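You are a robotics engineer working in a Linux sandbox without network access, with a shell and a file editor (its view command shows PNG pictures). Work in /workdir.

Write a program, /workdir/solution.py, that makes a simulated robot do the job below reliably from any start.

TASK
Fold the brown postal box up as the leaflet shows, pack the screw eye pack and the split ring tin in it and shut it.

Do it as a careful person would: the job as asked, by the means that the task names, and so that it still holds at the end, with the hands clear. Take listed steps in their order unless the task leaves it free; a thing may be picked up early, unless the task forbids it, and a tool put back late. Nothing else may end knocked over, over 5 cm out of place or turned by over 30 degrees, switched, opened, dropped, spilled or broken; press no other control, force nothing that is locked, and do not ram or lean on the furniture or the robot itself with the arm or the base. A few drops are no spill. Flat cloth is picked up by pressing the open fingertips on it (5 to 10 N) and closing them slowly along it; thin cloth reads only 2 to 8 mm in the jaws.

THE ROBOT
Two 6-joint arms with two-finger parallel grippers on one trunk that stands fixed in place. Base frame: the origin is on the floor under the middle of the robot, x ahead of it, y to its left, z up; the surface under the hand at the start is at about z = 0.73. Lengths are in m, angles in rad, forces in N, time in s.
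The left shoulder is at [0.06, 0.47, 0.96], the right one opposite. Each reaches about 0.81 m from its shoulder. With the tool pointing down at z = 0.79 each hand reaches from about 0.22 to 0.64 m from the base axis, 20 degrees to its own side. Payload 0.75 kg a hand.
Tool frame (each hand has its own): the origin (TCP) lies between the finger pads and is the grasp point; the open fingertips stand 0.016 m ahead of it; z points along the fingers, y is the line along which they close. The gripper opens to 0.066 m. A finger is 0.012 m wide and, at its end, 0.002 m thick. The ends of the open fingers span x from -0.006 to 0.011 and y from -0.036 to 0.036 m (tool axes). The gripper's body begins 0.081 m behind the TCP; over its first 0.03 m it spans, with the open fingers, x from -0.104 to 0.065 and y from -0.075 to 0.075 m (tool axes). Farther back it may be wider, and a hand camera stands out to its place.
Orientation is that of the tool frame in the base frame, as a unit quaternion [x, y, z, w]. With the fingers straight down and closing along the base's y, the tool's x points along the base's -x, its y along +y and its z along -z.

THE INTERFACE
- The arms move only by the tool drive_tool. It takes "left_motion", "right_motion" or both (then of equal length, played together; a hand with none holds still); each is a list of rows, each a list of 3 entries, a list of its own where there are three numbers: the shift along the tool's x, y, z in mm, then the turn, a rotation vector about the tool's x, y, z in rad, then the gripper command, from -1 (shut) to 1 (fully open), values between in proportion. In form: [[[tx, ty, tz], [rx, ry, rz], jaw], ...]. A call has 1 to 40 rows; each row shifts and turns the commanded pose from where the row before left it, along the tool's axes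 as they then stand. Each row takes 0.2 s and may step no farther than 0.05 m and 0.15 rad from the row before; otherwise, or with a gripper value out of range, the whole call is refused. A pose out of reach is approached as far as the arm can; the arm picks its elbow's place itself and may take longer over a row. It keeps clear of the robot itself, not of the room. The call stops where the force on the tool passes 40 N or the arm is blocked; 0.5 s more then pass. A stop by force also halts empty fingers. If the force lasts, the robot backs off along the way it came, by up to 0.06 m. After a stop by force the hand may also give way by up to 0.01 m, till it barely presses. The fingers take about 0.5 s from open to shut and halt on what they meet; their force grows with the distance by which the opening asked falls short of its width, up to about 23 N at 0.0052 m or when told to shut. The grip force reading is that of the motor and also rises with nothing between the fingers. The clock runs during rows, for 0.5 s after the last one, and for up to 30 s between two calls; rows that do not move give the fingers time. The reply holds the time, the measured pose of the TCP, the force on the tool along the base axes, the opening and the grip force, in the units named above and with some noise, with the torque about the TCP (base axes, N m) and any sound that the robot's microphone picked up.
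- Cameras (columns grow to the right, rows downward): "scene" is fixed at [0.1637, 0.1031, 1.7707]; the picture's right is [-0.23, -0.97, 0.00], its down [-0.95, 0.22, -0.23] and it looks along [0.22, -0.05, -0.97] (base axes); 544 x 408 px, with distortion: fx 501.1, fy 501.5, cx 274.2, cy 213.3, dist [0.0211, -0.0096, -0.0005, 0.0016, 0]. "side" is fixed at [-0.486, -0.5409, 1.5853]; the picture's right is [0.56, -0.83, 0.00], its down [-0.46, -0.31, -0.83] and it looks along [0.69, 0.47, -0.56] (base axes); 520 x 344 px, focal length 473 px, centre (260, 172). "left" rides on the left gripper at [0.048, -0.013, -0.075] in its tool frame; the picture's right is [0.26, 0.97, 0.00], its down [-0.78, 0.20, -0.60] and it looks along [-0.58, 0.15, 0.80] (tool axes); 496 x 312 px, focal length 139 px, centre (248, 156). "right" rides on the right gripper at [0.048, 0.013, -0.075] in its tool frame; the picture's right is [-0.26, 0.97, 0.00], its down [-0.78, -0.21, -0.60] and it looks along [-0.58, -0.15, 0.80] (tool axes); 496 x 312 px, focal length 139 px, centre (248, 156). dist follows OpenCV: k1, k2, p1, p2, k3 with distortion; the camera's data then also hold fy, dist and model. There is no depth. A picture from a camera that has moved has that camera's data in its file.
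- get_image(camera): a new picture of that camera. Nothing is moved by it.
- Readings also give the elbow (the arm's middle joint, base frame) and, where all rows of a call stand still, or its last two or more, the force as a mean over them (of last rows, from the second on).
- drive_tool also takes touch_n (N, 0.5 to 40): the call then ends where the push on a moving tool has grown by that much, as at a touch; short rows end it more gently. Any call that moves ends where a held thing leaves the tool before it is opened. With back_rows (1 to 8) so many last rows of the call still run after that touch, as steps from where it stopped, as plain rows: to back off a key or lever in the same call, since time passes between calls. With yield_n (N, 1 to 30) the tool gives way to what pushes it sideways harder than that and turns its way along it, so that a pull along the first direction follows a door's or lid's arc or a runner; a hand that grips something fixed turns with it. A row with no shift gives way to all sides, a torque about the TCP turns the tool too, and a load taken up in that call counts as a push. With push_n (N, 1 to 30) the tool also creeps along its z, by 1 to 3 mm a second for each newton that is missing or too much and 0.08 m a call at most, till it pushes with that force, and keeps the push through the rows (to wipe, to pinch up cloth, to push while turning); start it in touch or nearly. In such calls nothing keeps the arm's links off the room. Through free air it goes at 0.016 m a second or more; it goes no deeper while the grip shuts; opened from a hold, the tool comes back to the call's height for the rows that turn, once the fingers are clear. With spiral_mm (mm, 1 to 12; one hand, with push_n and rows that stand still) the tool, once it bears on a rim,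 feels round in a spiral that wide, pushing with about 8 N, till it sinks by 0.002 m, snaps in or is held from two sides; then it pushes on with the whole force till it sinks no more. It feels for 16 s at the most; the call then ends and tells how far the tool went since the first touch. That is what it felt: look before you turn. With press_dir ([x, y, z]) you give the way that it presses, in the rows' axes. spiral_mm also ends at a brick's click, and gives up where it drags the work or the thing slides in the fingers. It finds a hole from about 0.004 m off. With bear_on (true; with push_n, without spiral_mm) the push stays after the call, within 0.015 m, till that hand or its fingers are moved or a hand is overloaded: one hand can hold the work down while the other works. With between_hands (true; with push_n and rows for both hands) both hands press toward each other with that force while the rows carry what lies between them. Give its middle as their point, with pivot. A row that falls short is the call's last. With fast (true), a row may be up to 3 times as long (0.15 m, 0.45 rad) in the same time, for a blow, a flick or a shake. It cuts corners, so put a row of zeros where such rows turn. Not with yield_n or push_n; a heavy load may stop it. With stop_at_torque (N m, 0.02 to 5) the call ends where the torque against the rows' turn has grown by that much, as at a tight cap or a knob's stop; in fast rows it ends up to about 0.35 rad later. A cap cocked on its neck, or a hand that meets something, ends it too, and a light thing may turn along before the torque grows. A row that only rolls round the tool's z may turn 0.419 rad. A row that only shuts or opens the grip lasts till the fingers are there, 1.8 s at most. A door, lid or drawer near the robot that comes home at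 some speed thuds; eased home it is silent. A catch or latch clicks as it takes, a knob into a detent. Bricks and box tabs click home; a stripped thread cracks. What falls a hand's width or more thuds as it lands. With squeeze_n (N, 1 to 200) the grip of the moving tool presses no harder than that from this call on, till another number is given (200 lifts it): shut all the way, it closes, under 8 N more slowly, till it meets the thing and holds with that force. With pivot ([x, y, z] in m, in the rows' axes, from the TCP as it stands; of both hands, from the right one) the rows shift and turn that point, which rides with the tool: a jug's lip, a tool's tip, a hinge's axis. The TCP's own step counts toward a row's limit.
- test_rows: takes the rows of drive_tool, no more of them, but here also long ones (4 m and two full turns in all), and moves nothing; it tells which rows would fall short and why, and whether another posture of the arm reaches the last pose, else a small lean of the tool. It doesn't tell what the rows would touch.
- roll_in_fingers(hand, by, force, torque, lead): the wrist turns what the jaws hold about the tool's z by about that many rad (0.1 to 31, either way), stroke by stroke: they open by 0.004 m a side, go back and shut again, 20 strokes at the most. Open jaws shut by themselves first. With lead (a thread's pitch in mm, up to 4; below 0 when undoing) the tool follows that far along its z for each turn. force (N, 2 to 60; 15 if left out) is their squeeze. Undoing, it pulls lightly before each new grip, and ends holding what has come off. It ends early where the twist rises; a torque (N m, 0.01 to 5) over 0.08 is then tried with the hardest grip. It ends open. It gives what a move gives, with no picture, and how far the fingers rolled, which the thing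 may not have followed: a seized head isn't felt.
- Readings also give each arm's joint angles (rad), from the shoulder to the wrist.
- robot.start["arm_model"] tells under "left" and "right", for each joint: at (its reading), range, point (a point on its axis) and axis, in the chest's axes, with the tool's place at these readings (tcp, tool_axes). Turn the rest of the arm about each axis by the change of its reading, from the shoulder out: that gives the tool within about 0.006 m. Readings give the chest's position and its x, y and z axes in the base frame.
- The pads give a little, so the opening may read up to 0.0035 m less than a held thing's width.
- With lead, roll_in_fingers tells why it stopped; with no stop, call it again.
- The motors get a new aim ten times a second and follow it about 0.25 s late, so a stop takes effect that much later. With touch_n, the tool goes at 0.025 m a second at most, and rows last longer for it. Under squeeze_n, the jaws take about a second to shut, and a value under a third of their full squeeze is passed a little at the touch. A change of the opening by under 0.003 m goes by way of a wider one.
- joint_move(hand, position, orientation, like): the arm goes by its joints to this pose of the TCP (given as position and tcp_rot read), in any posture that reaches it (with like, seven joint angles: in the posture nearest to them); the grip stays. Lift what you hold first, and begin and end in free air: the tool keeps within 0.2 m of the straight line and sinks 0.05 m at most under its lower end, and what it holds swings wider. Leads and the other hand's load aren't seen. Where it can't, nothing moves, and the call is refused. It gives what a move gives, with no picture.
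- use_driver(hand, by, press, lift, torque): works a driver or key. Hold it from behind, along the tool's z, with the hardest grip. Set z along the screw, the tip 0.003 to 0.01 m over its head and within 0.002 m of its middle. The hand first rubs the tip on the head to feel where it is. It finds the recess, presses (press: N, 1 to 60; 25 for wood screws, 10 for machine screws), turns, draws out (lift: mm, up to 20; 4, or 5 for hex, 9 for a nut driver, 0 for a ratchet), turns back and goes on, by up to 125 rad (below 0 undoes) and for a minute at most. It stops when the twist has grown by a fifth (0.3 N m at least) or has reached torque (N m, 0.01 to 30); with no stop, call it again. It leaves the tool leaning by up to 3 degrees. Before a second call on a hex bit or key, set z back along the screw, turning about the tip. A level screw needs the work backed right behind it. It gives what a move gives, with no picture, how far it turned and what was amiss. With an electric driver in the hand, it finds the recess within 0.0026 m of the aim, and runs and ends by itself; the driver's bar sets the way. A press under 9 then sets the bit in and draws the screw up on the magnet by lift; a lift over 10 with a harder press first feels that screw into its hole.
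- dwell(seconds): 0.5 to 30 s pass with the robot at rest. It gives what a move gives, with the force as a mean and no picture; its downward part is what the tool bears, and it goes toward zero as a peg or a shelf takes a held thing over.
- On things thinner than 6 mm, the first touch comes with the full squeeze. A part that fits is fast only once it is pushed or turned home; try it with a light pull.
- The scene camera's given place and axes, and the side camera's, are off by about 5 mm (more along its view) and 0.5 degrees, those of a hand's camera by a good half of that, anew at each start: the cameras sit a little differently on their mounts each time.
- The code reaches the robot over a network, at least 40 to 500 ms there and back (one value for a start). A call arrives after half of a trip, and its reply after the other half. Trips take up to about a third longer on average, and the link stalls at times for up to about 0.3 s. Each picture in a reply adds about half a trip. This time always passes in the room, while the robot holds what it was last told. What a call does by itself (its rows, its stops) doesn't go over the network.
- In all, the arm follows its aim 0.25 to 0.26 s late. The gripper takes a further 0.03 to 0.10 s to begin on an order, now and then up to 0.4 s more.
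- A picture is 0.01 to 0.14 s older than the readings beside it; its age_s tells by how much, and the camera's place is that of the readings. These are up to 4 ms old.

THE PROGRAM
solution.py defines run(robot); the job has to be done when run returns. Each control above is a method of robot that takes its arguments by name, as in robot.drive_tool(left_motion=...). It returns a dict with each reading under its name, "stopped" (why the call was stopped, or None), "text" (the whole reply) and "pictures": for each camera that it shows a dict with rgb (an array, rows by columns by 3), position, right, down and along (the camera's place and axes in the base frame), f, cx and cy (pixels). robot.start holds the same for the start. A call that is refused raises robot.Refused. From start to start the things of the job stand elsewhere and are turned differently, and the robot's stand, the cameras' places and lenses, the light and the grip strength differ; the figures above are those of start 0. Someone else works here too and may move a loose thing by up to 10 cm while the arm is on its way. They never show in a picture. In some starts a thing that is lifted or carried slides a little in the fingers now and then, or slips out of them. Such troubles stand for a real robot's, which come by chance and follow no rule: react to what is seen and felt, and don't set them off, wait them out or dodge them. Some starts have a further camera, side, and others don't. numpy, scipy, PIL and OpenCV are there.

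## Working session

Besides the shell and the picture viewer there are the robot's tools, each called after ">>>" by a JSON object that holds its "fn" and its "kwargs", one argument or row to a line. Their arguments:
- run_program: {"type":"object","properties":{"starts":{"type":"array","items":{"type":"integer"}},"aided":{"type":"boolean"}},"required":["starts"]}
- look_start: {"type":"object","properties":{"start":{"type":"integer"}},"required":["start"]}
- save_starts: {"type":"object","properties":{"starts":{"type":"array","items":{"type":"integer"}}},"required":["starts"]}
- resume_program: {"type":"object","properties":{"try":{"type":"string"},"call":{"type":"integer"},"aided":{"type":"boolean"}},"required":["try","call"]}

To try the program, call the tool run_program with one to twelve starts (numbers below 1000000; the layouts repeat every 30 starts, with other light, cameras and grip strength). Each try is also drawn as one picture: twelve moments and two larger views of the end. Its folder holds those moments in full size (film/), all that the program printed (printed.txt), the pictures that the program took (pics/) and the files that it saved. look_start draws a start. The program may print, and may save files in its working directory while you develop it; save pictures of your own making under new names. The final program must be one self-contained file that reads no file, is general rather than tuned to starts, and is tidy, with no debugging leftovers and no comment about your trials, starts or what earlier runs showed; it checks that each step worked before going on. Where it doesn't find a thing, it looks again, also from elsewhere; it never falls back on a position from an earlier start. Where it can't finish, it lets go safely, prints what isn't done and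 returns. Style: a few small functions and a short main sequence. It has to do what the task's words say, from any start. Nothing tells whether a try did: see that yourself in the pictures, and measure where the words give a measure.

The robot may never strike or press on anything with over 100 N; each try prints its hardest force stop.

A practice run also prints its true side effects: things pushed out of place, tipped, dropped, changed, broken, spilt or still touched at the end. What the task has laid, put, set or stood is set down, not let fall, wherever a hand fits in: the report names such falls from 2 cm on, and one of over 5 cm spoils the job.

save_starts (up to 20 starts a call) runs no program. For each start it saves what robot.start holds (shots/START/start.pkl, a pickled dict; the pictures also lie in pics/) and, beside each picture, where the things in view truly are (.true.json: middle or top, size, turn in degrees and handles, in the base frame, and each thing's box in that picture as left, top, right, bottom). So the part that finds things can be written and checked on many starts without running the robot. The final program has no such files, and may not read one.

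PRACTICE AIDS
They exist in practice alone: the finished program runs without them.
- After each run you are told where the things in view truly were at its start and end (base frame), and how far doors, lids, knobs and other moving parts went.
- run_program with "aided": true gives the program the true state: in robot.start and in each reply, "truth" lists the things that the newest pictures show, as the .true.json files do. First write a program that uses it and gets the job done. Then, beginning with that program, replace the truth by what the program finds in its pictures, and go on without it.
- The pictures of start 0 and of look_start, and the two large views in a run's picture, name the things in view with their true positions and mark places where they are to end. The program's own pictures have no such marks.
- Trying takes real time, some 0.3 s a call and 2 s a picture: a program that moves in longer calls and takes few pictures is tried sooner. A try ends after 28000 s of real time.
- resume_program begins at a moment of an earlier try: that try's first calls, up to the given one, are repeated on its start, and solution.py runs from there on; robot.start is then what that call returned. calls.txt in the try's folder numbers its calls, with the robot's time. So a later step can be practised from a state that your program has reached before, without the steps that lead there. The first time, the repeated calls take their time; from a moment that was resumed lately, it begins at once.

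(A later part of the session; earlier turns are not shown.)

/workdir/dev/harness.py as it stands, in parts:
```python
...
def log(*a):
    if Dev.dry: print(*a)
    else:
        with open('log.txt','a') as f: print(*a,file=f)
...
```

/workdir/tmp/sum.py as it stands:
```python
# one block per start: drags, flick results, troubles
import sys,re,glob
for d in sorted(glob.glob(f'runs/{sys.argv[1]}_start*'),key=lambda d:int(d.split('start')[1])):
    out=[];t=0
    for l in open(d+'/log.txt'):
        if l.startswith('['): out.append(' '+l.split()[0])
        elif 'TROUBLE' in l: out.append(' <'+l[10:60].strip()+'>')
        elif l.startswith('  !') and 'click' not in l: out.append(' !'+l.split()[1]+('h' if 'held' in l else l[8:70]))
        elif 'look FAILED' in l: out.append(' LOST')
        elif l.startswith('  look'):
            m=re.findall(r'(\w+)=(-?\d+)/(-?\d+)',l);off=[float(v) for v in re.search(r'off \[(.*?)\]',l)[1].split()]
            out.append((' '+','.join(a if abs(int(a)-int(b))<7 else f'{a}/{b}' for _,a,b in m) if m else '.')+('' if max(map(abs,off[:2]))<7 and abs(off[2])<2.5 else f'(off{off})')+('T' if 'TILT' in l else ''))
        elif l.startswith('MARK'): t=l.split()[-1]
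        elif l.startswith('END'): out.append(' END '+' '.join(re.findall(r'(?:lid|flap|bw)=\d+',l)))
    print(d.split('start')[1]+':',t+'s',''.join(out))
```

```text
truly, at the start (base frame, m): brown postal box middle [0.456, -0.147, 0.731], turned -176.0 degrees; screw eye pack middle [0.603, 0.249, 0.738], turned -59.0 degrees; brown postal box inside top [0.456, -0.149, 0.733], turned -176.0 degrees; split ring tin middle [0.593, -0.483, 0.738], turned -175.0 degrees; brown postal box lid middle [0.469, -0.334, 0.731], turned to -0.0 degrees (shut 90.0, open 0.0); brown postal box lid flap middle [0.475, -0.42, 0.731], turned to -0.0 degrees (shut 90.0, open 0.0); brown postal box right lid wing middle [0.356, -0.345, 0.731], turned to 0.0 degrees (shut 90.0, open 0.0); brown postal box back wall middle [0.463, -0.244, 0.731], turned to -0.0 degrees (shut 90.0, open 0.0); brown postal box left lid wing middle [0.583, -0.33, 0.731], turned to 0.0 degrees (shut 90.0, open 0.0); brown postal box right back ear middle [0.337, -0.248, 0.731], turned to 0.0 degrees (shut 90.0, open 0.0); brown postal box left back ear middle [0.588, -0.231, 0.731], turned to 0.0 degrees (shut 90.0, open 0.0); brown postal box right front ear middle [0.324, -0.064, 0.731], turned to -0.0 degrees (shut 90.0, open 0.0); brown postal box right side middle [0.33, -0.156, 0.731], turned to -0.0 degrees (shut 90.0, open 0.0); brown postal box left side middle [0.582, -0.139, 0.731], turned to -0.0 degrees (shut 90.0, open 0.0); brown postal box inner wall middle [0.445, 0.014, 0.731], turned to -0.0 degrees (shut 90.0, open 0.0); brown postal box wall top middle [0.447, -0.019, 0.731], turned to -0.0 degrees (shut 90.0, open 0.0)
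truly, at the end (base frame, m): brown postal box middle [0.351, 0.003, 0.731], turned -179.0 degrees; screw eye pack middle [0.38, 0.001, 0.741], turned -88.0 degrees; brown postal box inside top [0.351, 0.001, 0.733], turned -179.0 degrees; split ring tin middle [0.315, -0.006, 0.741], turned -81.0 degrees; brown postal box wall top middle [0.35, 0.066, 0.791], turned to 89.8 degrees (shut 90.0, open 0.0); brown postal box back wall middle [0.353, -0.065, 0.761], turned to 88.0 degrees (shut 90.0, open 0.0); brown postal box right back ear middle [0.286, -0.062, 0.761], turned to 89.5 degrees (shut 90.0, open 0.0); brown postal box front wall middle [0.35, 0.07, 0.761], turned to 89.5 degrees (shut 90.0, open 0.0); brown postal box right front ear middle [0.282, 0.064, 0.761], turned to 89.6 degrees (shut 90.0, open 0.0); brown postal box inner wall middle [0.35, 0.062, 0.761], turned to 89.5 degrees (shut 90.0, open 0.0); brown postal box lid flap middle [0.35, 0.058, 0.759], turned to 84.8 degrees (shut 90.0, open 0.0); brown postal box left back ear middle [0.42, -0.059, 0.761], turned to 89.5 degrees (shut 90.0, open 0.0); brown postal box left front ear middle [0.417, 0.068, 0.761], turned to 89.6 degrees (shut 90.0, open 0.0); brown postal box lid middle [0.351, -0.004, 0.787], turned to 95.0 degrees (shut 90.0, open 0.0); brown postal box right lid wing middle [0.261, -0.005, 0.765], turned to 93.9 degrees (shut 90.0, open 0.0); brown postal box right side middle [0.255, 0.0, 0.761], turned to 89.8 degrees (shut 90.0, open 0.0)
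truly, parts that move: brown postal box lid turns from 90 (shut) to 0 (open) degrees: -0 at the start, -0.3 to 95 on the way, 95 at the end; brown postal box lid flap turns from 90 (shut) to 0 (open) degrees: -0 at the start, -0 to 117.2 on the way, 84.8 at the end; brown postal box right lid wing turns from 90 (shut) to 0 (open) degrees: 0 at the start, 0 to 167.2 on the way, 93.9 at the end; brown postal box back wall turns from 90 (shut) to 0 (open) degrees: -0 at the start, -0.1 to 90.4 on the way, 88 at the end; brown postal box left lid wing turns from 90 (shut) to 0 (open) degrees: 0 at the start, 0 to 166.3 on the way, 95.6 at the end; brown postal box right back ear turns from 90 (shut) to 0 (open) degrees: 0 at the start, -68.4 to 155.1 on the way, 89.5 at the end; brown postal box left back ear turns from 90 (shut) to 0 (open) degrees: 0 at the start, -71.7 to 151.8 on the way, 89.5 at the end; brown postal box right front ear turns from 90 (shut) to 0 (open) degrees: -0 at the start, -68.5 to 154.9 on the way, 89.6 at the end
done

start 108: the program ran to its end; ended at 1300 s after 537 calls; force stops 1, the hardest at 49 N; side effects: none; picture: runs/071_start108/film.png
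truly, at the start (base frame, m): brown postal box middle [0.344, 0.038, 0.731], turned 141.0 degrees; screw eye pack middle [0.53, 0.33, 0.738], turned -1.0 degrees; brown postal box inside top [0.343, 0.037, 0.733], turned 141.0 degrees; split ring tin middle [0.502, -0.263, 0.738], turned 158.0 degrees; brown postal box left back ear middle [0.383, -0.114, 0.731], turned to 0.0 degrees (shut 90.0, open 0.0); brown postal box left lid wing middle [0.311, -0.181, 0.731], turned to 0.0 degrees (shut 90.0, open 0.0); brown postal box back wall middle [0.283, -0.036, 0.731], turned to -0.0 degrees (shut 90.0, open 0.0); brown postal box lid middle [0.225, -0.107, 0.731], turned to -0.0 degrees (shut 90.0, open 0.0); brown postal box left side middle [0.442, -0.042, 0.731], turned to -0.0 degrees (shut 90.0, open 0.0); brown postal box lid flap middle [0.17, -0.173, 0.731], turned to -0.0 degrees (shut 90.0, open 0.0); brown postal box inner wall middle [0.447, 0.163, 0.731], turned to -0.0 degrees (shut 90.0, open 0.0); brown postal box right front ear middle [0.306, 0.19, 0.731], turned to -0.0 degrees (shut 90.0, open 0.0); brown postal box wall top middle [0.426, 0.138, 0.731], turned to -0.0 degrees (shut 90.0, open 0.0); brown postal box front wall middle [0.405, 0.112, 0.731], turned to -0.0 degrees (shut 90.0, open 0.0); brown postal box right back ear middle [0.188, 0.047, 0.731], turned to 0.0 degrees (shut 90.0, open 0.0); brown postal box left front ear middle [0.5, 0.03, 0.731], turned to -0.0 degrees (shut 90.0, open 0.0)
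truly, at the end (base frame, m): brown postal box middle [0.363, -0.003, 0.731], turned 180.0 degrees; screw eye pack middle [0.392, -0.004, 0.741], turned -89.0 degrees; brown postal box inside top [0.363, -0.005, 0.733], turned 180.0 degrees; split ring tin middle [0.326, -0.012, 0.741], turned -137.0 degrees; brown postal box wall top middle [0.363, 0.06, 0.791], turned to 90.0 degrees (shut 90.0, open 0.0); brown postal box front wall middle [0.363, 0.064, 0.761], turned to 89.5 degrees (shut 90.0, open 0.0); brown postal box right back ear middle [0.295, -0.066, 0.761], turned to 89.5 degrees (shut 90.0, open 0.0); brown postal box right front ear middle [0.297, 0.061, 0.761], turned to 89.6 degrees (shut 90.0, open 0.0); brown postal box back wall middle [0.362, -0.071, 0.761], turned to 88.0 degrees (shut 90.0, open 0.0); brown postal box inner wall middle [0.363, 0.056, 0.761], turned to 89.3 degrees (shut 90.0, open 0.0); brown postal box lid flap middle [0.363, 0.052, 0.759], turned to 84.8 degrees (shut 90.0, open 0.0); brown postal box left front ear middle [0.43, 0.06, 0.761], turned to 89.6 degrees (shut 90.0, open 0.0); brown postal box left back ear middle [0.429, -0.067, 0.761], turned to 89.5 degrees (shut 90.0, open 0.0); brown postal box lid middle [0.363, -0.01, 0.787], turned to 95.0 degrees (shut 90.0, open 0.0); brown postal box right lid wing middle [0.273, -0.008, 0.766], turned to 95.4 degrees (shut 90.0, open 0.0); brown postal box right side middle [0.267, -0.002, 0.761], turned to 90.8 degrees (shut 90.0, open 0.0)
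truly, parts that move: brown postal box left back ear turns from 90 (shut) to 0 (open) degrees: 0 at the start, -70.9 to 152.3 on the way, 89.5 at the end; brown postal box left lid wing turns from 90 (shut) to 0 (open) degrees: 0 at the start, 0 to 169 on the way, 97.6 at the end; brown postal box back wall turns from 90 (shut) to 0 (open) degrees: -0 at the start, -0.9 to 90.4 on the way, 88 at the end; brown postal box lid turns from 90 (shut) to 0 (open) degrees: -0 at the start, -0.2 to 95.1 on the way, 95 at the end; brown postal box left side turns from 90 (shut) to 0 (open) degrees: -0 at the start, -0 to 159 on the way, 90.1 at the end; brown postal box lid flap turns from 90 (shut) to 0 (open) degrees: -0 at the start, -0 to 117.4 on the way, 84.8 at the end; brown postal box inner wall turns from 90 (shut) to 0 (open) degrees: -0 at the start, -0 to 110.4 on the way, 89.3 at the end; brown postal box right front ear turns from 90 (shut) to 0 (open) degrees: -0 at the start, -70.3 to 154.8 on the way, 89.6 at the end
done

start 110: the program ran to its end; ended at 1041 s after 525 calls; force stops 0; side effects: none; picture: runs/071_start110/film.png
truly, at the start (base frame, m): brown postal box middle [0.361, 0.004, 0.731], turned -160.0 degrees; screw eye pack middle [0.416, 0.246, 0.738], turned 157.0 degrees; brown postal box inside top [0.361, 0.002, 0.733], turned -160.0 degrees; split ring tin middle [0.346, -0.395, 0.738], turned 97.0 degrees; brown postal box right lid wing middle [0.32, -0.214, 0.731], turned to 0.0 degrees (shut 90.0, open 0.0); brown postal box lid middle [0.426, -0.172, 0.731], turned to -0.0 degrees (shut 90.0, open 0.0); brown postal box lid flap middle [0.456, -0.253, 0.731], turned to -0.0 degrees (shut 90.0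, open 0.0); brown postal box right back ear middle [0.275, -0.127, 0.731], turned to 0.0 degrees (shut 90.0, open 0.0); brown postal box front wall middle [0.328, 0.094, 0.731], turned to -0.0 degrees (shut 90.0, open 0.0); brown postal box wall top middle [0.316, 0.125, 0.731], turned to -0.0 degrees (shut 90.0, open 0.0); brown postal box back wall middle [0.394, -0.086, 0.731], turned to -0.0 degrees (shut 90.0, open 0.0); brown postal box right front ear middle [0.211, 0.047, 0.731], turned to -0.0 degrees (shut 90.0, open 0.0); brown postal box inner wall middle [0.305, 0.155, 0.731], turned to -0.0 degrees (shut 90.0, open 0.0); brown postal box right side middle [0.242, -0.04, 0.731], turned to -0.0 degrees (shut 90.0, open 0.0); brown postal box left lid wing middle [0.533, -0.135, 0.731], turned to 0.0 degrees (shut 90.0, open 0.0); brown postal box left front ear middle [0.447, 0.134, 0.731], turned to -0.0 degrees (shut 90.0, open 0.0)
truly, at the end (base frame, m): brown postal box middle [0.365, 0.007, 0.731], turned -179.0 degrees; screw eye pack middle [0.396, 0.003, 0.741], turned 91.0 degrees; brown postal box inside top [0.365, 0.006, 0.733], turned -179.0 degrees; split ring tin middle [0.332, -0.002, 0.741], turned 172.0 degrees; brown postal box wall top middle [0.364, 0.071, 0.791], turned to 89.6 degrees (shut 90.0, open 0.0); brown postal box right front ear middle [0.297, 0.07, 0.761], turned to 89.6 degrees (shut 90.0, open 0.0); brown postal box front wall middle [0.364, 0.074, 0.761], turned to 89.5 degrees (shut 90.0, open 0.0); brown postal box inner wall middle [0.364, 0.067, 0.761], turned to 89.7 degrees (shut 90.0, open 0.0); brown postal box lid flap middle [0.364, 0.063, 0.759], turned to 84.8 degrees (shut 90.0, open 0.0); brown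 postal box right back ear middle [0.299, -0.057, 0.761], turned to 89.5 degrees (shut 90.0, open 0.0); brown postal box back wall middle [0.366, -0.06, 0.761], turned to 88.0 degrees (shut 90.0, open 0.0); brown postal box left front ear middle [0.431, 0.072, 0.761], turned to 89.6 degrees (shut 90.0, open 0.0); brown postal box left back ear middle [0.433, -0.055, 0.761], turned to 89.5 degrees (shut 90.0, open 0.0); brown postal box lid middle [0.365, 0.0, 0.787], turned to 95.0 degrees (shut 90.0, open 0.0); brown postal box right side middle [0.268, 0.006, 0.761], turned to 89.8 degrees (shut 90.0, open 0.0); brown postal box right lid wing middle [0.274, 0.001, 0.765], turned to 94.0 degrees (shut 90.0, open 0.0)
truly, parts that move: brown postal box right lid wing turns from 90 (shut) to 0 (open) degrees: 0 at the start, 0 to 166.9 on the way, 94 at the end; brown postal box lid turns from 90 (shut) to 0 (open) degrees: -0 at the start, -0.2 to 95 on the way, 95 at the end; brown postal box lid flap turns from 90 (shut) to 0 (open) degrees: -0 at the start, -0 to 111.7 on the way, 84.8 at the end; brown postal box right back ear turns from 90 (shut) to 0 (open) degrees: 0 at the start, -68 to 155.9 on the way, 89.5 at the end; brown postal box front wall turns from 90 (shut) to 0 (open) degrees: -0 at the start, -0 to 90.4 on the way, 89.5 at the end; brown postal box wall top turns from 90 (shut) to 0 (open) degrees: -0 at the start, -0.2 to 97.9 on the way, 89.6 at the end; brown postal box back wall turns from 90 (shut) to 0 (open) degrees: -0 at the start, -0.4 to 90.4 on the way, 88 at the end; brown postal box right front ear turns from 90 (shut) to 0 (open) degrees: -0 at the start, -68.1 to 155.3 on the way, 89.6 at the end
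done

start 112: the program ran to its end; ended at 1067 s after 526 calls; force stops 0; side effects: none; picture: runs/071_start112/film.png
truly, at the start (base frame, m): brown postal box middle [0.383, -0.065, 0.731], turned -165.0 degrees; screw eye pack middle [0.539, 0.36, 0.738], turned 12.0 degrees; brown postal box inside top [0.383, -0.066, 0.733], turned -165.0 degrees; split ring tin middle [0.407, -0.507, 0.738], turned -11.0 degrees; brown postal box back wall middle [0.407, -0.158, 0.731], turned to -0.0 degrees (shut 90.0, open 0.0); brown postal box lid middle [0.43, -0.246, 0.731], turned to -0.0 degrees (shut 90.0, open 0.0); brown postal box right back ear middle [0.284, -0.186, 0.731], turned to 0.0 degrees (shut 90.0, open 0.0); brown postal box right lid wing middle [0.321, -0.278, 0.731], turned to 0.0 degrees (shut 90.0, open 0.0); brown postal box right side middle [0.261, -0.097, 0.731], turned to -0.0 degrees (shut 90.0, open 0.0); brown postal box lid flap middle [0.452, -0.329, 0.731], turned to -0.0 degrees (shut 90.0, open 0.0); brown postal box wall top middle [0.35, 0.06, 0.731], turned to -0.0 degrees (shut 90.0, open 0.0); brown postal box inner wall middle [0.342, 0.092, 0.731], turned to -0.0 degrees (shut 90.0, open 0.0); brown postal box right front ear middle [0.237, -0.007, 0.731], turned to -0.0 degrees (shut 90.0, open 0.0); brown postal box front wall middle [0.358, 0.028, 0.731], turned to -0.0 degrees (shut 90.0, open 0.0); brown postal box left lid wing middle [0.541, -0.22, 0.731], turned to 0.0 degrees (shut 90.0, open 0.0); brown postal box left back ear middle [0.528, -0.122, 0.731], turned to 0.0 degrees (shut 90.0, open 0.0)
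truly, at the end (base frame, m): brown postal box middle [0.36, -0.001, 0.731], turned -179.0 degrees; brown postal box inside top [0.36, -0.003, 0.733], turned -179.0 degrees; split ring tin middle [0.326, -0.009, 0.741], turned 86.0 degrees; brown postal box wall top middle [0.359, 0.062, 0.791], turned to 89.0 degrees (shut 90.0, open 0.0); brown postal box right back ear middle [0.294, -0.066, 0.761], turned to 89.5 degrees (shut 90.0, open 0.0); brown postal box back wall middle [0.361, -0.069, 0.761], turned to 88.0 degrees (shut 90.0, open 0.0); brown postal box front wall middle [0.359, 0.066, 0.761], turned to 89.5 degrees (shut 90.0, open 0.0); brown postal box right front ear middle [0.292, 0.061, 0.761], turned to 89.6 degrees (shut 90.0, open 0.0); brown postal box inner wall middle [0.359, 0.059, 0.762], turned to 90.3 degrees (shut 90.0, open 0.0); brown postal box lid flap middle [0.359, 0.054, 0.759], turned to 84.8 degrees (shut 90.0, open 0.0); brown postal box left back ear middle [0.428, -0.064, 0.761], turned to 89.5 degrees (shut 90.0, open 0.0); brown postal box left front ear middle [0.426, 0.063, 0.761], turned to 89.6 degrees (shut 90.0, open 0.0); brown postal box lid middle [0.36, -0.008, 0.787], turned to 95.0 degrees (shut 90.0, open 0.0); brown postal box right lid wing middle [0.269, -0.008, 0.765], turned to 93.3 degrees (shut 90.0, open 0.0); brown postal box right side middle [0.263, -0.003, 0.761], turned to 89.8 degrees (shut 90.0, open 0.0); brown postal box left lid wing middle [0.45, -0.005, 0.765], turned to 95.1 degrees (shut 90.0, open 0.0)
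truly, parts that move: brown postal box back wall turns from 90 (shut) to 0 (open) degrees: -0 at the start, -0.1 to 90.4 on the way, 88 at the end; brown postal box lid turns from 90 (shut) to 0 (open) degrees: -0 at the start, -0.2 to 95.1 on the way, 95 at the end; brown postal box right back ear turns from 90 (shut) to 0 (open) degrees: 0 at the start, -70.2 to 158.6 on the way, 89.5 at the end; brown postal box right lid wing turns from 90 (shut) to 0 (open) degrees: 0 at the start, 0 to 165.1 on the way, 93.3 at the end; brown postal box right side turns from 90 (shut) to 0 (open) degrees: -0 at the start, -0 to 158.7 on the way, 89.8 at the end; brown postal box lid flap turns from 90 (shut) to 0 (open) degrees: -0 at the start, -0 to 117.9 on the way, 84.8 at the end; brown postal box wall top turns from 90 (shut) to 0 (open) degrees: -0 at the start, -0.2 to 97.7 on the way, 89 at the end; brown postal box inner wall turns from 90 (shut) to 0 (open) degrees: -0 at the start, -0 to 109.6 on the way, 90.3 at the end
done

start 113: the program ran to its end; ended at 1004 s after 501 calls; force stops 0; side effects: none; picture: runs/071_start113/film.png
truly, at the start (base frame, m): brown postal box middle [0.408, -0.035, 0.731], turned 178.0 degrees; screw eye pack middle [0.581, 0.318, 0.738], turned 157.0 degrees; brown postal box inside top [0.408, -0.037, 0.733], turned 178.0 degrees; split ring tin middle [0.571, -0.411, 0.738], turned 77.0 degrees; brown postal box right front ear middle [0.284, 0.061, 0.731], turned to -0.0 degrees (shut 90.0, open 0.0); brown postal box wall top middle [0.411, 0.094, 0.731], turned to -0.0 degrees (shut 90.0, open 0.0); brown postal box front wall middle [0.41, 0.061, 0.731], turned to -0.0 degrees (shut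 90.0, open 0.0); brown postal box inner wall middle [0.412, 0.126, 0.731], turned to -0.0 degrees (shut 90.0, open 0.0); brown postal box right side middle [0.281, -0.031, 0.731], turned to -0.0 degrees (shut 90.0, open 0.0); brown postal box left front ear middle [0.536, 0.054, 0.731], turned to -0.0 degrees (shut 90.0, open 0.0); brown postal box right back ear middle [0.279, -0.124, 0.731], turned to 0.0 degrees (shut 90.0, open 0.0); brown postal box back wall middle [0.405, -0.131, 0.731], turned to -0.0 degrees (shut 90.0, open 0.0); brown postal box left side middle [0.534, -0.039, 0.731], turned to -0.0 degrees (shut 90.0, open 0.0); brown postal box right lid wing middle [0.288, -0.222, 0.731], turned to 0.0 degrees (shut 90.0, open 0.0); brown postal box lid middle [0.402, -0.222, 0.731], turned to -0.0 degrees (shut 90.0, open 0.0); brown postal box left back ear middle [0.531, -0.131, 0.731], turned to 0.0 degrees (shut 90.0, open 0.0)
truly, at the end (base frame, m): brown postal box middle [0.367, 0.0, 0.731], turned -178.0 degrees; screw eye pack middle [0.396, -0.006, 0.741], turned 93.0 degrees; brown postal box inside top [0.367, -0.002, 0.733], turned -178.0 degrees; split ring tin middle [0.33, -0.007, 0.741], turned 162.0 degrees; brown postal box wall top middle [0.365, 0.063, 0.791], turned to 88.8 degrees (shut 90.0, open 0.0); brown postal box right back ear middle [0.302, -0.066, 0.761], turned to 89.5 degrees (shut 90.0, open 0.0); brown postal box back wall middle [0.369, -0.068, 0.761], turned to 88.0 degrees (shut 90.0, open 0.0); brown postal box front wall middle [0.365, 0.067, 0.761], turned to 89.5 degrees (shut 90.0, open 0.0); brown postal box right front ear middle [0.298, 0.061, 0.761], turned to 89.6 degrees (shut 90.0, open 0.0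); brown postal box inner wall middle [0.365, 0.059, 0.762], turned to 90.5 degrees (shut 90.0, open 0.0); brown postal box lid flap middle [0.365, 0.055, 0.759], turned to 84.8 degrees (shut 90.0, open 0.0); brown postal box left front ear middle [0.432, 0.065, 0.761], turned to 89.6 degrees (shut 90.0, open 0.0); brown postal box left back ear middle [0.436, -0.062, 0.761], turned to 89.5 degrees (shut 90.0, open 0.0); brown postal box lid middle [0.367, -0.007, 0.787], turned to 95.0 degrees (shut 90.0, open 0.0); brown postal box right lid wing middle [0.277, -0.008, 0.766], turned to 95.5 degrees (shut 90.0, open 0.0); brown postal box right side middle [0.27, -0.003, 0.761], turned to 90.2 degrees (shut 90.0, open 0.0)
truly, parts that move: brown postal box right front ear turns from 90 (shut) to 0 (open) degrees: -0 at the start, -68.1 to 156.9 on the way, 89.6 at the end; brown postal box wall top turns from 90 (shut) to 0 (open) degrees: -0 at the start, -0.1 to 98.1 on the way, 88.8 at the end; brown postal box front wall turns from 90 (shut) to 0 (open) degrees: -0 at the start, -0.1 to 90.4 on the way, 89.5 at the end; brown postal box inner wall turns from 90 (shut) to 0 (open) degrees: -0 at the start, -0 to 104 on the way, 90.5 at the end; brown postal box right side turns from 90 (shut) to 0 (open) degrees: -0 at the start, -0 to 158 on the way, 90.2 at the end; brown postal box left front ear turns from 90 (shut) to 0 (open) degrees: -0 at the start, -31.8 to 150.9 on the way, 89.6 at the end; brown postal box right back ear turns from 90 (shut) to 0 (open) degrees: 0 at the start, -68.1 to 156.8 on the way, 89.5 at the end; brown postal box back wall turns from 90 (shut) to 0 (open) degrees: -0 at the start, -0.2 to 90.4 on the way, 88 at the end
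done

start 114: the program ran to its end; ended at 1097 s after 511 calls; force stops 0; side effects: none; picture: runs/071_start114/film.png
truly, at the start (base frame, m): brown postal box middle [0.362, 0.104, 0.731], turned -147.0 degrees; screw eye pack middle [0.473, 0.42, 0.738], turned 161.0 degrees; brown postal box inside top [0.363, 0.103, 0.733], turned -147.0 degrees; split ring tin middle [0.381, -0.34, 0.738], turned 137.0 degrees; brown postal box left front ear middle [0.417, 0.251, 0.731], turned to -0.0 degrees (shut 90.0, open 0.0); brown postal box left side middle [0.467, 0.173, 0.731], turned to -0.0 degrees (shut 90.0, open 0.0); brown postal box right back ear middle [0.307, -0.042, 0.731], turned to 0.0 degrees (shut 90.0, open 0.0); brown postal box right side middle [0.256, 0.036, 0.731], turned to -0.0 degrees (shut 90.0, open 0.0); brown postal box right lid wing middle [0.371, -0.117, 0.731], turned to 0.0 degrees (shut 90.0, open 0.0); brown postal box inner wall middle [0.273, 0.24, 0.731], turned to -0.0 degrees (shut 90.0, open 0.0); brown postal box wall top middle [0.291, 0.213, 0.731], turned to -0.0 degrees (shut 90.0, open 0.0); brown postal box front wall middle [0.309, 0.185, 0.731], turned to -0.0 degrees (shut 90.0, open 0.0); brown postal box back wall middle [0.414, 0.024, 0.731], turned to -0.0 degrees (shut 90.0, open 0.0); brown postal box right front ear middle [0.205, 0.113, 0.731], turned to -0.0 degrees (shut 90.0, open 0.0); brown postal box left back ear middle [0.518, 0.096, 0.731], turned to 0.0 degrees (shut 90.0, open 0.0); brown postal box lid middle [0.464, -0.052, 0.731], turned to -0.0 degrees (shut 90.0, open 0.0)
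truly, at the end (base frame, m): brown postal box middle [0.358, 0.002, 0.731], turned -178.0 degrees; screw eye pack middle [0.388, -0.002, 0.741], turned 91.0 degrees; brown postal box inside top [0.358, 0.001, 0.733], turned -178.0 degrees; split ring tin middle [0.324, -0.006, 0.741], turned -152.0 degrees; brown postal box wall top middle [0.357, 0.066, 0.791], turned to 89.4 degrees (shut 90.0, open 0.0); brown postal box front wall middle [0.356, 0.069, 0.761], turned to 89.5 degrees (shut 90.0, open 0.0); brown postal box right front ear middle [0.29, 0.064, 0.761], turned to 89.6 degrees (shut 90.0, open 0.0); brown postal box inner wall middle [0.357, 0.062, 0.761], turned to 89.9 degrees (shut 90.0, open 0.0); brown postal box right back ear middle [0.293, -0.063, 0.761], turned to 89.5 degrees (shut 90.0, open 0.0); brown postal box back wall middle [0.36, -0.065, 0.761], turned to 88.0 degrees (shut 90.0, open 0.0); brown postal box lid flap middle [0.357, 0.057, 0.759], turned to 84.8 degrees (shut 90.0, open 0.0); brown postal box left front ear middle [0.424, 0.068, 0.761], turned to 89.6 degrees (shut 90.0, open 0.0); brown postal box left back ear middle [0.427, -0.059, 0.761], turned to 89.5 degrees (shut 90.0, open 0.0); brown postal box lid middle [0.359, -0.005, 0.787], turned to 95.0 degrees (shut 90.0, open 0.0); brown postal box right lid wing middle [0.268, -0.005, 0.765], turned to 94.7 degrees (shut 90.0, open 0.0); brown postal box right side middle [0.262, -0.001, 0.761], turned to 90.4 degrees (shut 90.0, open 0.0)
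truly, parts that move: brown postal box left front ear turns from 90 (shut) to 0 (open) degrees: -0 at the start, -32.9 to 152.7 on the way, 89.6 at the end; brown postal box left side turns from 90 (shut) to 0 (open) degrees: -0 at the start, -0 to 148.3 on the way, 89.8 at the end; brown postal box right back ear turns from 90 (shut) to 0 (open) degrees: 0 at the start, -70.1 to 156.3 on the way, 89.5 at the end; brown postal box right side turns from 90 (shut) to 0 (open) degrees: -0 at the start, -0 to 158.8 on the way, 90.4 at the end; brown postal box right lid wing turns from 90 (shut) to 0 (open) degrees: 0 at the start, 0 to 168.9 on the way, 94.7 at the end; brown postal box inner wall turns from 90 (shut) to 0 (open) degrees: -0 at the start, -0 to 109.7 on the way, 89.9 at the end; brown postal box wall top turns from 90 (shut) to 0 (open) degrees: -0 at the start, -0.1 to 97.7 on the way, 89.4 at the end; brown postal box front wall turns from 90 (shut) to 0 (open) degrees: -0 at the start, -0 to 90.4 on the way, 89.5 at the end
done

start 116: the program ran to its end; ended at 1036 s after 509 calls; force stops 0; side effects: none; picture: runs/071_start116/film.png
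truly, at the start (base frame, m): brown postal box middle [0.352, 0.009, 0.731], turned 170.0 degrees; screw eye pack middle [0.525, 0.376, 0.738], turned -55.0 degrees; brown postal box inside top [0.352, 0.007, 0.733], turned 170.0 degrees; split ring tin middle [0.424, -0.403, 0.738], turned -25.0 degrees; brown postal box left lid wing middle [0.432, -0.198, 0.731], turned to 0.0 degrees (shut 90.0, open 0.0); brown postal box lid middle [0.32, -0.176, 0.731], turned to -0.0 degrees (shut 90.0, open 0.0); brown postal box back wall middle [0.336, -0.086, 0.731], turned to -0.0 degrees (shut 90.0, open 0.0); brown postal box left back ear middle [0.46, -0.104, 0.731], turned to 0.0 degrees (shut 90.0, open 0.0); brown postal box wall top middle [0.374, 0.136, 0.731], turned to -0.0 degrees (shut 90.0, open 0.0); brown postal box front wall middle [0.368, 0.104, 0.731], turned to -0.0 degrees (shut 90.0, open 0.0); brown postal box inner wall middle [0.38, 0.168, 0.731], turned to -0.0 degrees (shut 90.0, open 0.0); brown postal box lid flap middle [0.305, -0.261, 0.731], turned to -0.0 degrees (shut 90.0, open 0.0); brown postal box right front ear middle [0.244, 0.122, 0.731], turned to -0.0 degrees (shut 90.0, open 0.0); brown postal box right lid wing middle [0.208, -0.159, 0.731], turned to 0.0 degrees (shut 90.0, open 0.0); brown postal box right side middle [0.228, 0.031, 0.731], turned to -0.0 degrees (shut 90.0, open 0.0); brown postal box left side middle [0.476, -0.013, 0.731], turned to -0.0 degrees (shut 90.0, open 0.0)
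truly, at the end (base frame, m): brown postal box middle [0.371, 0.01, 0.731], turned -179.0 degrees; screw eye pack middle [0.401, 0.005, 0.741], turned -90.0 degrees; brown postal box inside top [0.371, 0.008, 0.733], turned -179.0 degrees; split ring tin middle [0.335, 0.003, 0.741], turned 56.0 degrees; brown postal box wall top middle [0.369, 0.073, 0.791], turned to 90.5 degrees (shut 90.0, open 0.0); brown postal box right front ear middle [0.302, 0.072, 0.761], turned to 89.6 degrees (shut 90.0, open 0.0); brown postal box front wall middle [0.369, 0.077, 0.761], turned to 89.5 degrees (shut 90.0, open 0.0); brown postal box inner wall middle [0.369, 0.069, 0.761], turned to 88.9 degrees (shut 90.0, open 0.0); brown postal box lid flap middle [0.37, 0.065, 0.759], turned to 84.8 degrees (shut 90.0, open 0.0); brown postal box right back ear middle [0.305, -0.055, 0.761], turned to 89.5 degrees (shut 90.0, open 0.0); brown postal box back wall middle [0.372, -0.058, 0.761], turned to 88.0 degrees (shut 90.0, open 0.0); brown postal box left front ear middle [0.437, 0.074, 0.761], turned to 89.6 degrees (shut 90.0, open 0.0); brown postal box left back ear middle [0.439, -0.053, 0.761], turned to 89.5 degrees (shut 90.0, open 0.0); brown postal box lid middle [0.371, 0.003, 0.787], turned to 95.0 degrees (shut 90.0, open 0.0); brown postal box right side middle [0.274, 0.008, 0.761], turned to 90.2 degrees (shut 90.0, open 0.0); brown postal box right lid wing middle [0.28, 0.003, 0.765], turned to 94.7 degrees (shut 90.0, open 0.0)
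truly, parts that move: brown postal box left lid wing turns from 90 (shut) to 0 (open) degrees: 0 at the start, 0 to 166.7 on the way, 95.6 at the end; brown postal box lid turns from 90 (shut) to 0 (open) degrees: -0 at the start, -0.2 to 95 on the way, 95 at the end; brown postal box back wall turns from 90 (shut) to 0 (open) degrees: -0 at the start, -0.3 to 90.4 on the way, 88 at the end; brown postal box left back ear turns from 90 (shut) to 0 (open) degrees: 0 at the start, -71.5 to 151 on the way, 89.5 at the end; brown postal box wall top turns from 90 (shut) to 0 (open) degrees: -0 at the start, -0.1 to 97.5 on the way, 90.5 at the end; brown postal box front wall turns from 90 (shut) to 0 (open) degrees: -0 at the start, -0 to 90.4 on the way, 89.5 at the end; brown postal box inner wall turns from 90 (shut) to 0 (open) degrees: -0 at the start, -0 to 104.9 on the way, 88.9 at the end; brown postal box lid flap turns from 90 (shut) to 0 (open) degrees: -0 at the start, -0 to 117.2 on the way, 84.8 at the end
done
```

```bash
cd /workdir; python3 tmp/sum.py 071; grep -h "locate\|pick" runs/071_start{101,112}/log.txt
```

```text
93: 1074s  [0].. [1]. [2]. [3]. 24 92 [4]. 1 23 91/84 [5].. 87,87 [6] 86,88 [7] 23. [8]. [9].. 16 97 [10]. 29 98 [11] 23 64 [12].. [13]. [14] 88,95,85 END bw=88 flap=85 lid=95
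95: 1234s  [0].. [1]. [2]. [3]. 12/4 37/7 38/2 39/4 40/2 39 <the far side does not come off the table> [3]. 87 [4]. 3 27 91/84 [5].. 86,86 [6] 87,87 [7] 23. [8]. [9]. 0 16 96 [10]. 33 99 [11] 0 27/19 66 [12].. [13]. [14] 88,95,85 END bw=88 flap=85 lid=95
98: 1014s  [0].. [1]. [2]. [3]. 13 87 [4]. 20 91/84 [5].. 90,86 [6] 87,86 [7] 23. [8]. [9]. 16 96 [10]. 34 98 [11] 26 65 [12]... [13]. [14] 88,95,85 END bw=88 flap=85 lid=95
101: 1013s  [0].(off[-7.6, -2.2, -0.4]).(off[-7.6, -2.2, -0.4]) [1].(off[-7.1, -2.8, -0.3]) [2].(off[-7.1, -2.7, -0.3]) [3].(off[-7.5, -0.2, -0.3]) 30/9(off[-7.9, 0.1, -0.5]) 87(off[-7.5, -0.7, -0.6]) [4].(off[-7.0, -0.9, -0.4]) 5(off[-8.7, 0.3, -0.1]) 25(off[-7.4, -0.1, -0.0]) 90(off[-7.8, -1.7, -0.1]) [5].(off[-8.0, -0.8, -0.5]).(off[-7.9, -1.4, 0.3]) 88,86(off[-7.6, -0.3, 0.2]) [6] 87,87(off[-7.3, -0.8, -0.6]) [7] 24(off[-8.0, -0.4, -0.3]).(off[-8.3, -0.8, -0.7]) [8].(off[-7.5, -0.1, -0.7]) [9].(off[-7.5, 0.8, 0.3]).(off[-8.0, 1.1, -0.4]) 16(off[-8.2, 2.7, -0.5]) 95(off[-7.7, 1.4, -0.1]) [10].(off[-7.4, 1.5, -0.0]) 33/26 98(off[-8.2, 0.5, -0.3]) [11] 26/17(off[-7.5, 2.2, -0.1]) 65(off[-8.0, 1.7, 0.1]) [12].(off[-8.6, -0.3, -0.2]).(off[-8.3, -0.1, -0.1]) [13].(off[-8.4, -0.7, -0.1]) [14] 88,95,85 END bw=88 flap=85 lid=95
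104: 1041s  [0].. [1]. [2]. [3]. 28/12 86 [4]. 21 92/84 [5]. 88,86 [6] 86,87 [7] 23. [8]. [9]. 22 95 [10]. 33 97 [11] 21/-0 32/-9 34/-9 34/-11 35/-12 35 <the flap does not come off the table> [11] 63 [12]... [13]. [14] 88,95,85 END bw=88 flap=85 lid=95
107: 1153s  [0].(off[4.3, -7.6, 1.3]).(off[4.4, -7.6, 1.3]) [1].(off[4.0, -7.4, 1.3]) [2].(off[3.7, -7.4, 1.3]) [3].(off[8.0, -5.3, 1.5]).(off[7.9, -5.3, 1.0]) 28(off[7.2, -5.0, 1.5]) 91(off[7.8, -5.7, 1.6]) [4].(off[7.8, -6.1, 0.8]) 1(off[8.4, -6.0, 0.8]) 24(off[9.4, -5.6, 1.6]) 91/84(off[8.8, -5.1, 1.4]) [5].(off[8.1, -4.9, 1.1]).(off[8.0, -5.3, 1.5]) 86,87(off[8.5, -5.3, 1.5]) [6] 86,86(off[7.1, -5.0, 0.9]) [7] 24(off[8.8, -4.8, 1.6]). [8].(off[7.5, -4.6, 1.4]) [9].(off[10.1, -5.0, 1.5]).(off[10.8, -6.1, 1.1]) 21/14(off[9.4, -6.6, 0.8]) 95(off[9.8, -6.4, 1.1]) [10].(off[8.4, -4.8, 1.2]) 35(off[10.3, -4.9, 1.0]) 97(off[9.2, -4.3, 0.6]) [11] 27/3(off[9.4, -4.5, 1.0]) 34/-5(off[9.1, -4.5, 1.0]) 35/-7(off[9.0, -4.6, 1.0]) 36/-7(off[9.1, -4.5, 1.1]) 37/-8(off[9.5, -4.8, 1.0]) 37(off[7.3, -4.1, 0.7]) <the flap does not come off the table> [11] 65(off[8.3, -5.1, 0.9]) [12].(off[7.4, -4.3, 1.5]).(off[7.1, -3.5, 1.7]).(off[7.0, -3.1, 1.6]) [13].(off[7.2, -3.5, 1.7]) [14] 88,95,85(off[7.7, -4.3, 0.8]) END bw=88 flap=85 lid=95
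108: 1298s  [0].. [1]. <the fingers missed the screw eye pack> [1]. [2]. [3].. 30/10 91 [4]. 19 92/84 [5]. 89,87 [6] !224stopped in row 19 (left hand): the force on the tool passed it -30/87,-35/87 <stopped in row 19 (left hand): the force on the to> [6]. 87,87 [7] 23. [8]. [9]. 3 26 96 [10]. 32 99 [11] 24 67 [12]... [13]. [14] 88,95,85 END bw=88 flap=85 lid=95
110: 1040s  [0].. [1]. [2]. [3]. 28/8 88 [4]. 22 90 [5]. 87,87 [6] 87,87 [7] 24. [8]. [9].. 16 95 [10]. 30 98 [11] 21/1 31/-4 33/-9 34/-10 34/-10 34 <the flap does not come off the table> [11] 63 [12].. [13]. [14] 88,95,85 END bw=88 flap=85 lid=95
112: 1067s  [0].. [1]. <the fingers missed the screw eye pack> [1]. [2]. [3].. 30/17 87 [4]. 0 25 91/84 [5]. 87,87 [6] 86,87 [7] 24. [8]. [9].. 16 94 [10]. 35 96 [11] 25 66 [12]... [13]. [14] 88,95,85 END bw=88 flap=85 lid=95
113: 1004s  [0].. [1]. [2]. [3]. 31 87 [4]. 18 91 [5]. 89,84 [6] 88,86 [7] 23. [8]. [9].. 0 17 97 [10]. 32 96 [11] 27/18 68 [12]... [13]. [14] 88,95,85 END bw=88 flap=85 lid=95
114: 1096s  [0].. [1]. [2]. [3].. 30 87 [4]. 24 92/84 [5]. 87,85 [6] 88,87 [7] 23 !246h !247h. [8]. [9].. 19 96 [10]. 35 96 [11] 0 25 65 [12].. <the fingers missed the screw eye pack> [12]. [13]. [14] 88,95,85 END bw=88 flap=85 lid=95
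116: 1036s  [0].. [1]. [2]. [3]. 30 90 [4]. LOST LOST 22 <the box is not in sight> [4]. 91 [5]. 89,86 [6] 87,86 [7] 24. [8]. [9].. 14/7 29 96 [10]. 33 97 [11] 25/18 65 [12].. [13]. [14] 88,95,85 END bw=88 flap=85 lid=95
  locate 35 screw eye pack [384.6 383.6 240. ] [ 394.  385.    8. -117.    0.]
  pick 39 w 47.2 tip [388.1 384.9   3.8] [ 396.  385.    9. -117.    0.]
  locate 53 split ring tin [ 395.3 -332.4    0. ] [ 399. -333.    8.   66.    0.]
  pick 57 w 52.6 tip [ 395.1 -333.9    3.3] [ 400. -334.    9.   66.    0.]
  locate 421 screw eye pack [420.2 480.  180. ] [ 428.  481.    8. -179.    0.]
  pick 425 w 47.5 tip [423.4 481.1   3.6] [ 428.  482.    8. -179.    0.]
  locate 440 screw eye pack [399.3  -0.7  92. ] [404.   3.  11.  90.   0.]
  locate 451 split ring tin [ 420.7 -483.1    0. ] [ 425. -480.    8.   42.    0.]
  pick 455 w 52.6 tip [ 420.5 -481.1    3.8] [ 425. -480.    8.   43.    0.]
  locate 474 split ring tin [333.8  -3.8   0. ] [338.  -2.  11. 136.   0.]
  locate 35 screw eye pack [541.3 356.9  12. ] [539. 360.   8.  12.   0.]
  locate 52 screw eye pack [516.9 263.3  12. ] [515. 266.   8.  14.   0.]
  pick 56 w 47.3 tip [517.3 265.    2.6] [515. 266.   8.  14.   0.]
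  locate 74 split ring tin [ 408.9 -513.8    0. ] [ 407. -507.    8.  -11.    0.]
  locate 451 screw eye pack [418.1 480.2   4. ] [417. 481.   8.   4.   0.]
  pick 455 w 47.6 tip [421.5 483.2   4. ] [417. 484.   9.   3.   0.]
  locate 466 screw eye pack [394.2  -3.  272. ] [391.  -3.  11. -87.   0.]
  locate 481 split ring tin [ 409.1 -514.8    0. ] [ 407. -507.    8.  -11.    0.]
  pick 485 w 52.5 tip [ 411.1 -506.9    3.5] [ 407. -507.    9.  -11.    0.]
  locate 496 split ring tin [337.5   9.2   0. ] [325.  -9.  11.  85.   0.]
```

View /workdir/runs/071_start101/film.png

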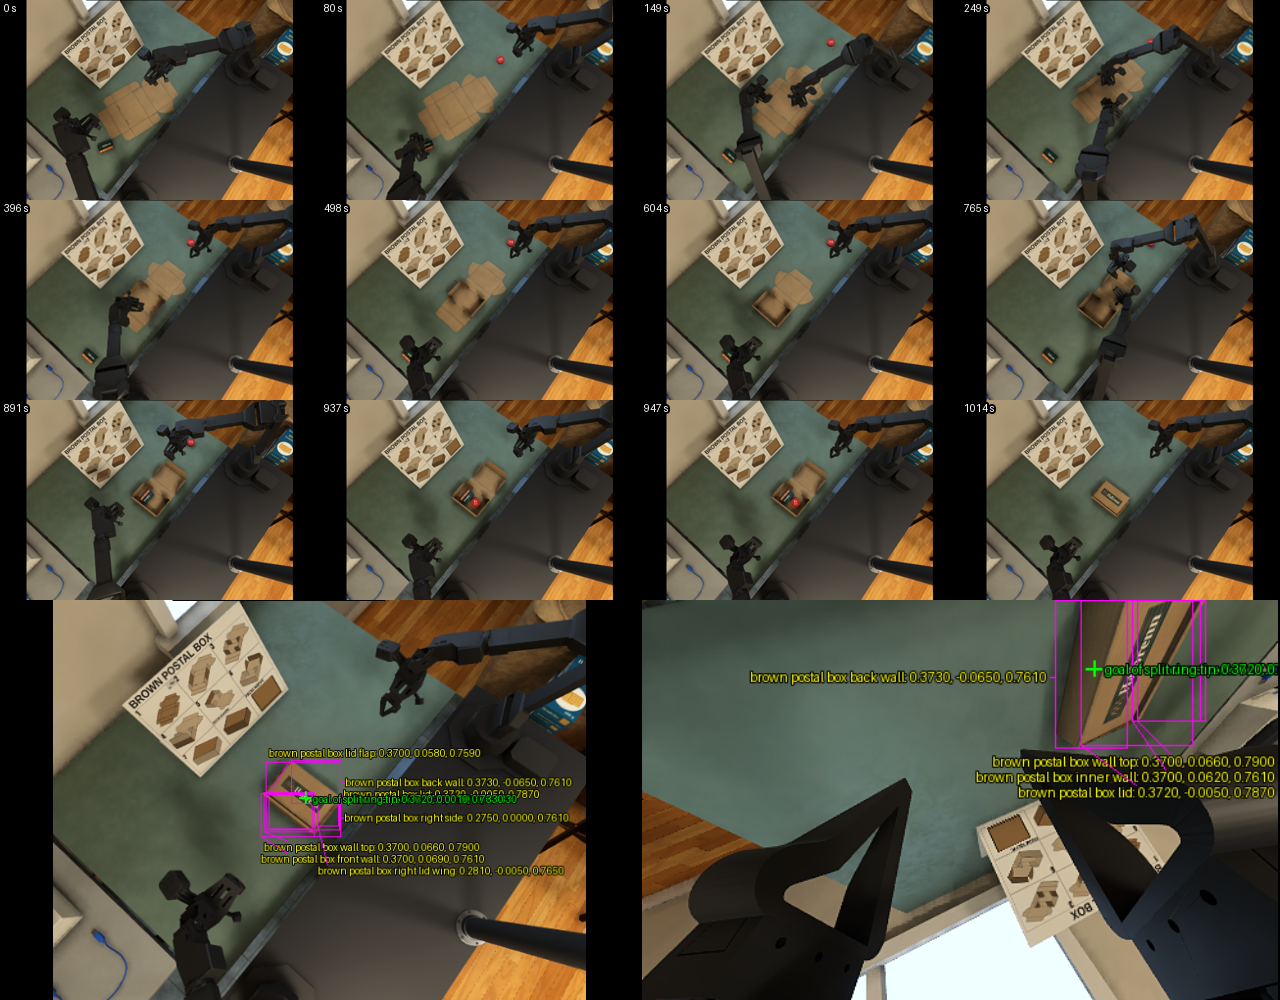

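```bash
cd /workdir; cat tmp/tr.py; sed -n '/\[5\]/,/\[7\]/p' runs/071_start108/log.txt; python3 tmp/tr.py 071_start108 219 226 nfe ffe nearside farside ns fs; python3 - <<'EOF'
import pickle
L=pickle.load(open('/workdir/runs/071_start108/log.pkl','rb'))
e=[e for e in L if e['call']==224][0];print(e['r']['text'][:1200]);print(len(e['args']['left_motion']))
import numpy as np
np.set_printoptions(precision=2,suppress=True)
for i,r in enumerate(e['args']['left_motion'][:22]): print(i+1,np.array(r[0]),np.array(r[1]),round(r[2],2))
EOF
```

```text
# trace: tr.py RUN from to names...   (tip in the box frame, force, true angles)
import sys,pickle; sys.path.insert(0,'/workdir/dev')
from harness import *
L=pickle.load(open(f'runs/{sys.argv[1]}/log.pkl','rb'));i0,i1=int(sys.argv[2]),int(sys.argv[3]);T={}
for k,e in enumerate(L):
    for t in e['r'].get('truth',[]): T[short(t['name'])]=t
    if not i0<=e['call']<=i1 or e['kind']=='get_image': continue
    st=next((x['state'] for x in L[k:] if 'state' in x),None) or [x['state'] for x in L if 'state' in x][-1];c=Cell(type('R',(),{'start':e['r']}));c.state.update(st);c.read(e['r'])
    A={n:t['now'] for n,t in T.items() if 'now' in t}
    if st['mirror']<0: A={n.replace('near','@').replace('far','near').replace('@','far'):v for n,v in A.items()}
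    A={abbr(n):v for n,v in A.items()};txt=''
    for a in c.arms:
        if a.name+'_motion' in e['args']: txt+=f" {'F' if a is c.front else 'B'}{len(e['args'][a.name+'_motion'])} {c.tip(a).round()} w{a.width:.0f} {(np.array(e['r'][a.name+'_force'])@box_frame(st)[0]).round()}"
    print(e['call'],txt.replace('. ',' ').replace('.]',']'),' '.join(f'{n}={A.get(n,-99):.1f}' for n in sys.argv[4:]),e['r'].get('heard') or '',(e['r']['stopped'] or '')[:50])
[5] fold in the back ears
  look 188 [393.  20. 179.] off [ 1.7  4.9 -0.6] 
  look 222 [393.  19. 179.] off [ 1.8  4.3 -0.6] ns=82 nbe=89/87 fs=83 fbe=87/87
MARK 6 call 222 t 512
[6] fold in the front ears
  ! 224 stopped in row 19 (left hand): the force on the tool passed its limit at 49 N (the readings are from after the stop); the commanded pose is now the measured one []
  look 233 [394.  18. 179.] off [ 1.   4.3 -0.7] nfe=-30/87 ffe=-35/87
  TROUBLE stopped in row 19 (left hand): the force on the tool passed its limit at 49 N (the readings are from after the stop); the commanded pose is now the measured one
[6] fold in the front ears
  look 246 [384.  21. 180.] off [ 2.1  4.4 -0.7] 
  look 282 [383.  21. 179.] off [ 1.1  4.4 -0.5] ns=92 nfe=87/87 fs=92 ffe=87/87
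MARK 7 call 282 t 673
[7] roll the front wall over
219  nfe=-37.6 ffe=-34.6 nearside=-99.0 farside=-99.0 ns=82.4 fs=82.8  
223  B29 [ 0 45  6] w0 [-5 -5 15] nfe=-37.6 ffe=-34.6 nearside=-99.0 farside=-99.0 ns=82.4 fs=82.8  
224  F31 [107 -89  38] w50 [-3  2 -6] nfe=-29.5 ffe=-34.6 nearside=-99.0 farside=-99.0 ns=82.8 fs=82.8  stopped in row 19 (left hand): the force on the to
225  F6 [110 -89 130] w58 [ 1 -1 -6] nfe=-29.5 ffe=-34.6 nearside=-99.0 farside=-99.0 ns=82.8 fs=82.8  
226  B7 [  1  46 124] w0 [ 0  1 -5] nfe=-29.5 ffe=-34.6 nearside=-99.0 farside=-99.0 ns=82.8 fs=82.8  
time: 526.5
left_position: [0.2837, 0.1149, 0.7777]
left_tcp_rot: [-0.643, 0.738, -0.149, -0.139]
left_force: [2.5, -1.6, -6.0]
left_wrist_torque: [-0.07, -0.09, -0.06]
left_grip_width: 0.0496
left_grasp_force: 0.0
left_joint angles: [0.883, 0.443, 0.0, 2.08, 0.749, 0.398, 1.651]
left_elbow: [0.176, 0.329, 1.2049]
right_position: [0.382, -0.0426, 0.7438]
right_tcp_rot: [0.82, 0.514, 0.12, -0.221]
right_force: [-1.0, -1.5, -0.7]
right_wrist_torque: [-0.03, -0.09, -0.1]
right_grip_width: 0.0
right_grasp_force: 23.4
right_joint angles: [0.789, 0.782, 0.0, 1.576, 0.754, 0.56, 2.206]
right_elbow: [0.2391, -0.2898, 1.1312]
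left joints allow a turn about the tool's z of: [4.712, -1.396]
chest position: [0.0001, -0.0001, 0.96]
chest axes: [[1.0, 0.0, 0.0001], [0.0, 1.0, 0.0], [-0.0001, 0.0, 1.0]]
stops so far: 1, the hardest at 49 N
stopped in row 19 (left hand): the force on the tool passed its limit at 49 N (the readings are from after the stop); the commanded pose is now the measured one
31
1 [ -5.93 -14.99  10.37] [ 0.02  0.01 -0.11] 0.97
2 [ -0.45 -12.64   9.54] [ 0.01  0.02 -0.11] 0.93
3 [  1.66 -12.44  10.08] [ 0.01  0.02 -0.11] 0.9
4 [  3.71 -11.87  10.61] [ 0.01  0.02 -0.11] 0.86
5 [  5.64 -10.95  11.13] [ 0.    0.02 -0.11] 0.83
6 [ 7.38 -9.71 11.63] [ 0.    0.02 -0.12] 0.79
7 [ 8.88 -8.18 12.11] [-0.    0.02 -0.12] 0.76
8 [10.1  -6.4  12.58] [-0.    0.02 -0.12] 0.72
9 [10.98 -4.43 13.03] [-0.01  0.02 -0.12] 0.69
10 [11.5  -2.33 13.45] [-0.01  0.01 -0.12] 0.65
11 [11.64 -0.16 13.86] [-0.01  0.01 -0.12] 0.62
12 [11.38  2.   14.24] [-0.01  0.01 -0.12] 0.58
13 [10.74  4.09 14.59] [-0.01  0.01 -0.12] 0.55
14 [ 9.72  6.04 14.92] [-0.01  0.   -0.12] 0.52
15 [-13.46   5.82  21.52] [-0.01 -0.01  0.  ] 0.52
16 [-8.48  1.59 20.02] [-0.  0.  0.] 0.52
17 [-3.66 -2.77 19.03] [0.01 0.01 0.  ] 0.52
18 [ -8.37  -7.47 -10.13] [ 0.    0.   -0.01] 0.52
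19 [-8.25 -8.35  4.13] [-0.01 -0.01 -0.  ] 0.52
20 [-4.7  -8.95 -1.51] [ 0. -0. -0.] 0.52
21 [-2.83 -9.76 -0.68] [ 0. -0. -0.] 0.52
22 [-0.94 -9.1  -0.07] [ 0. -0. -0.] 0.52
```

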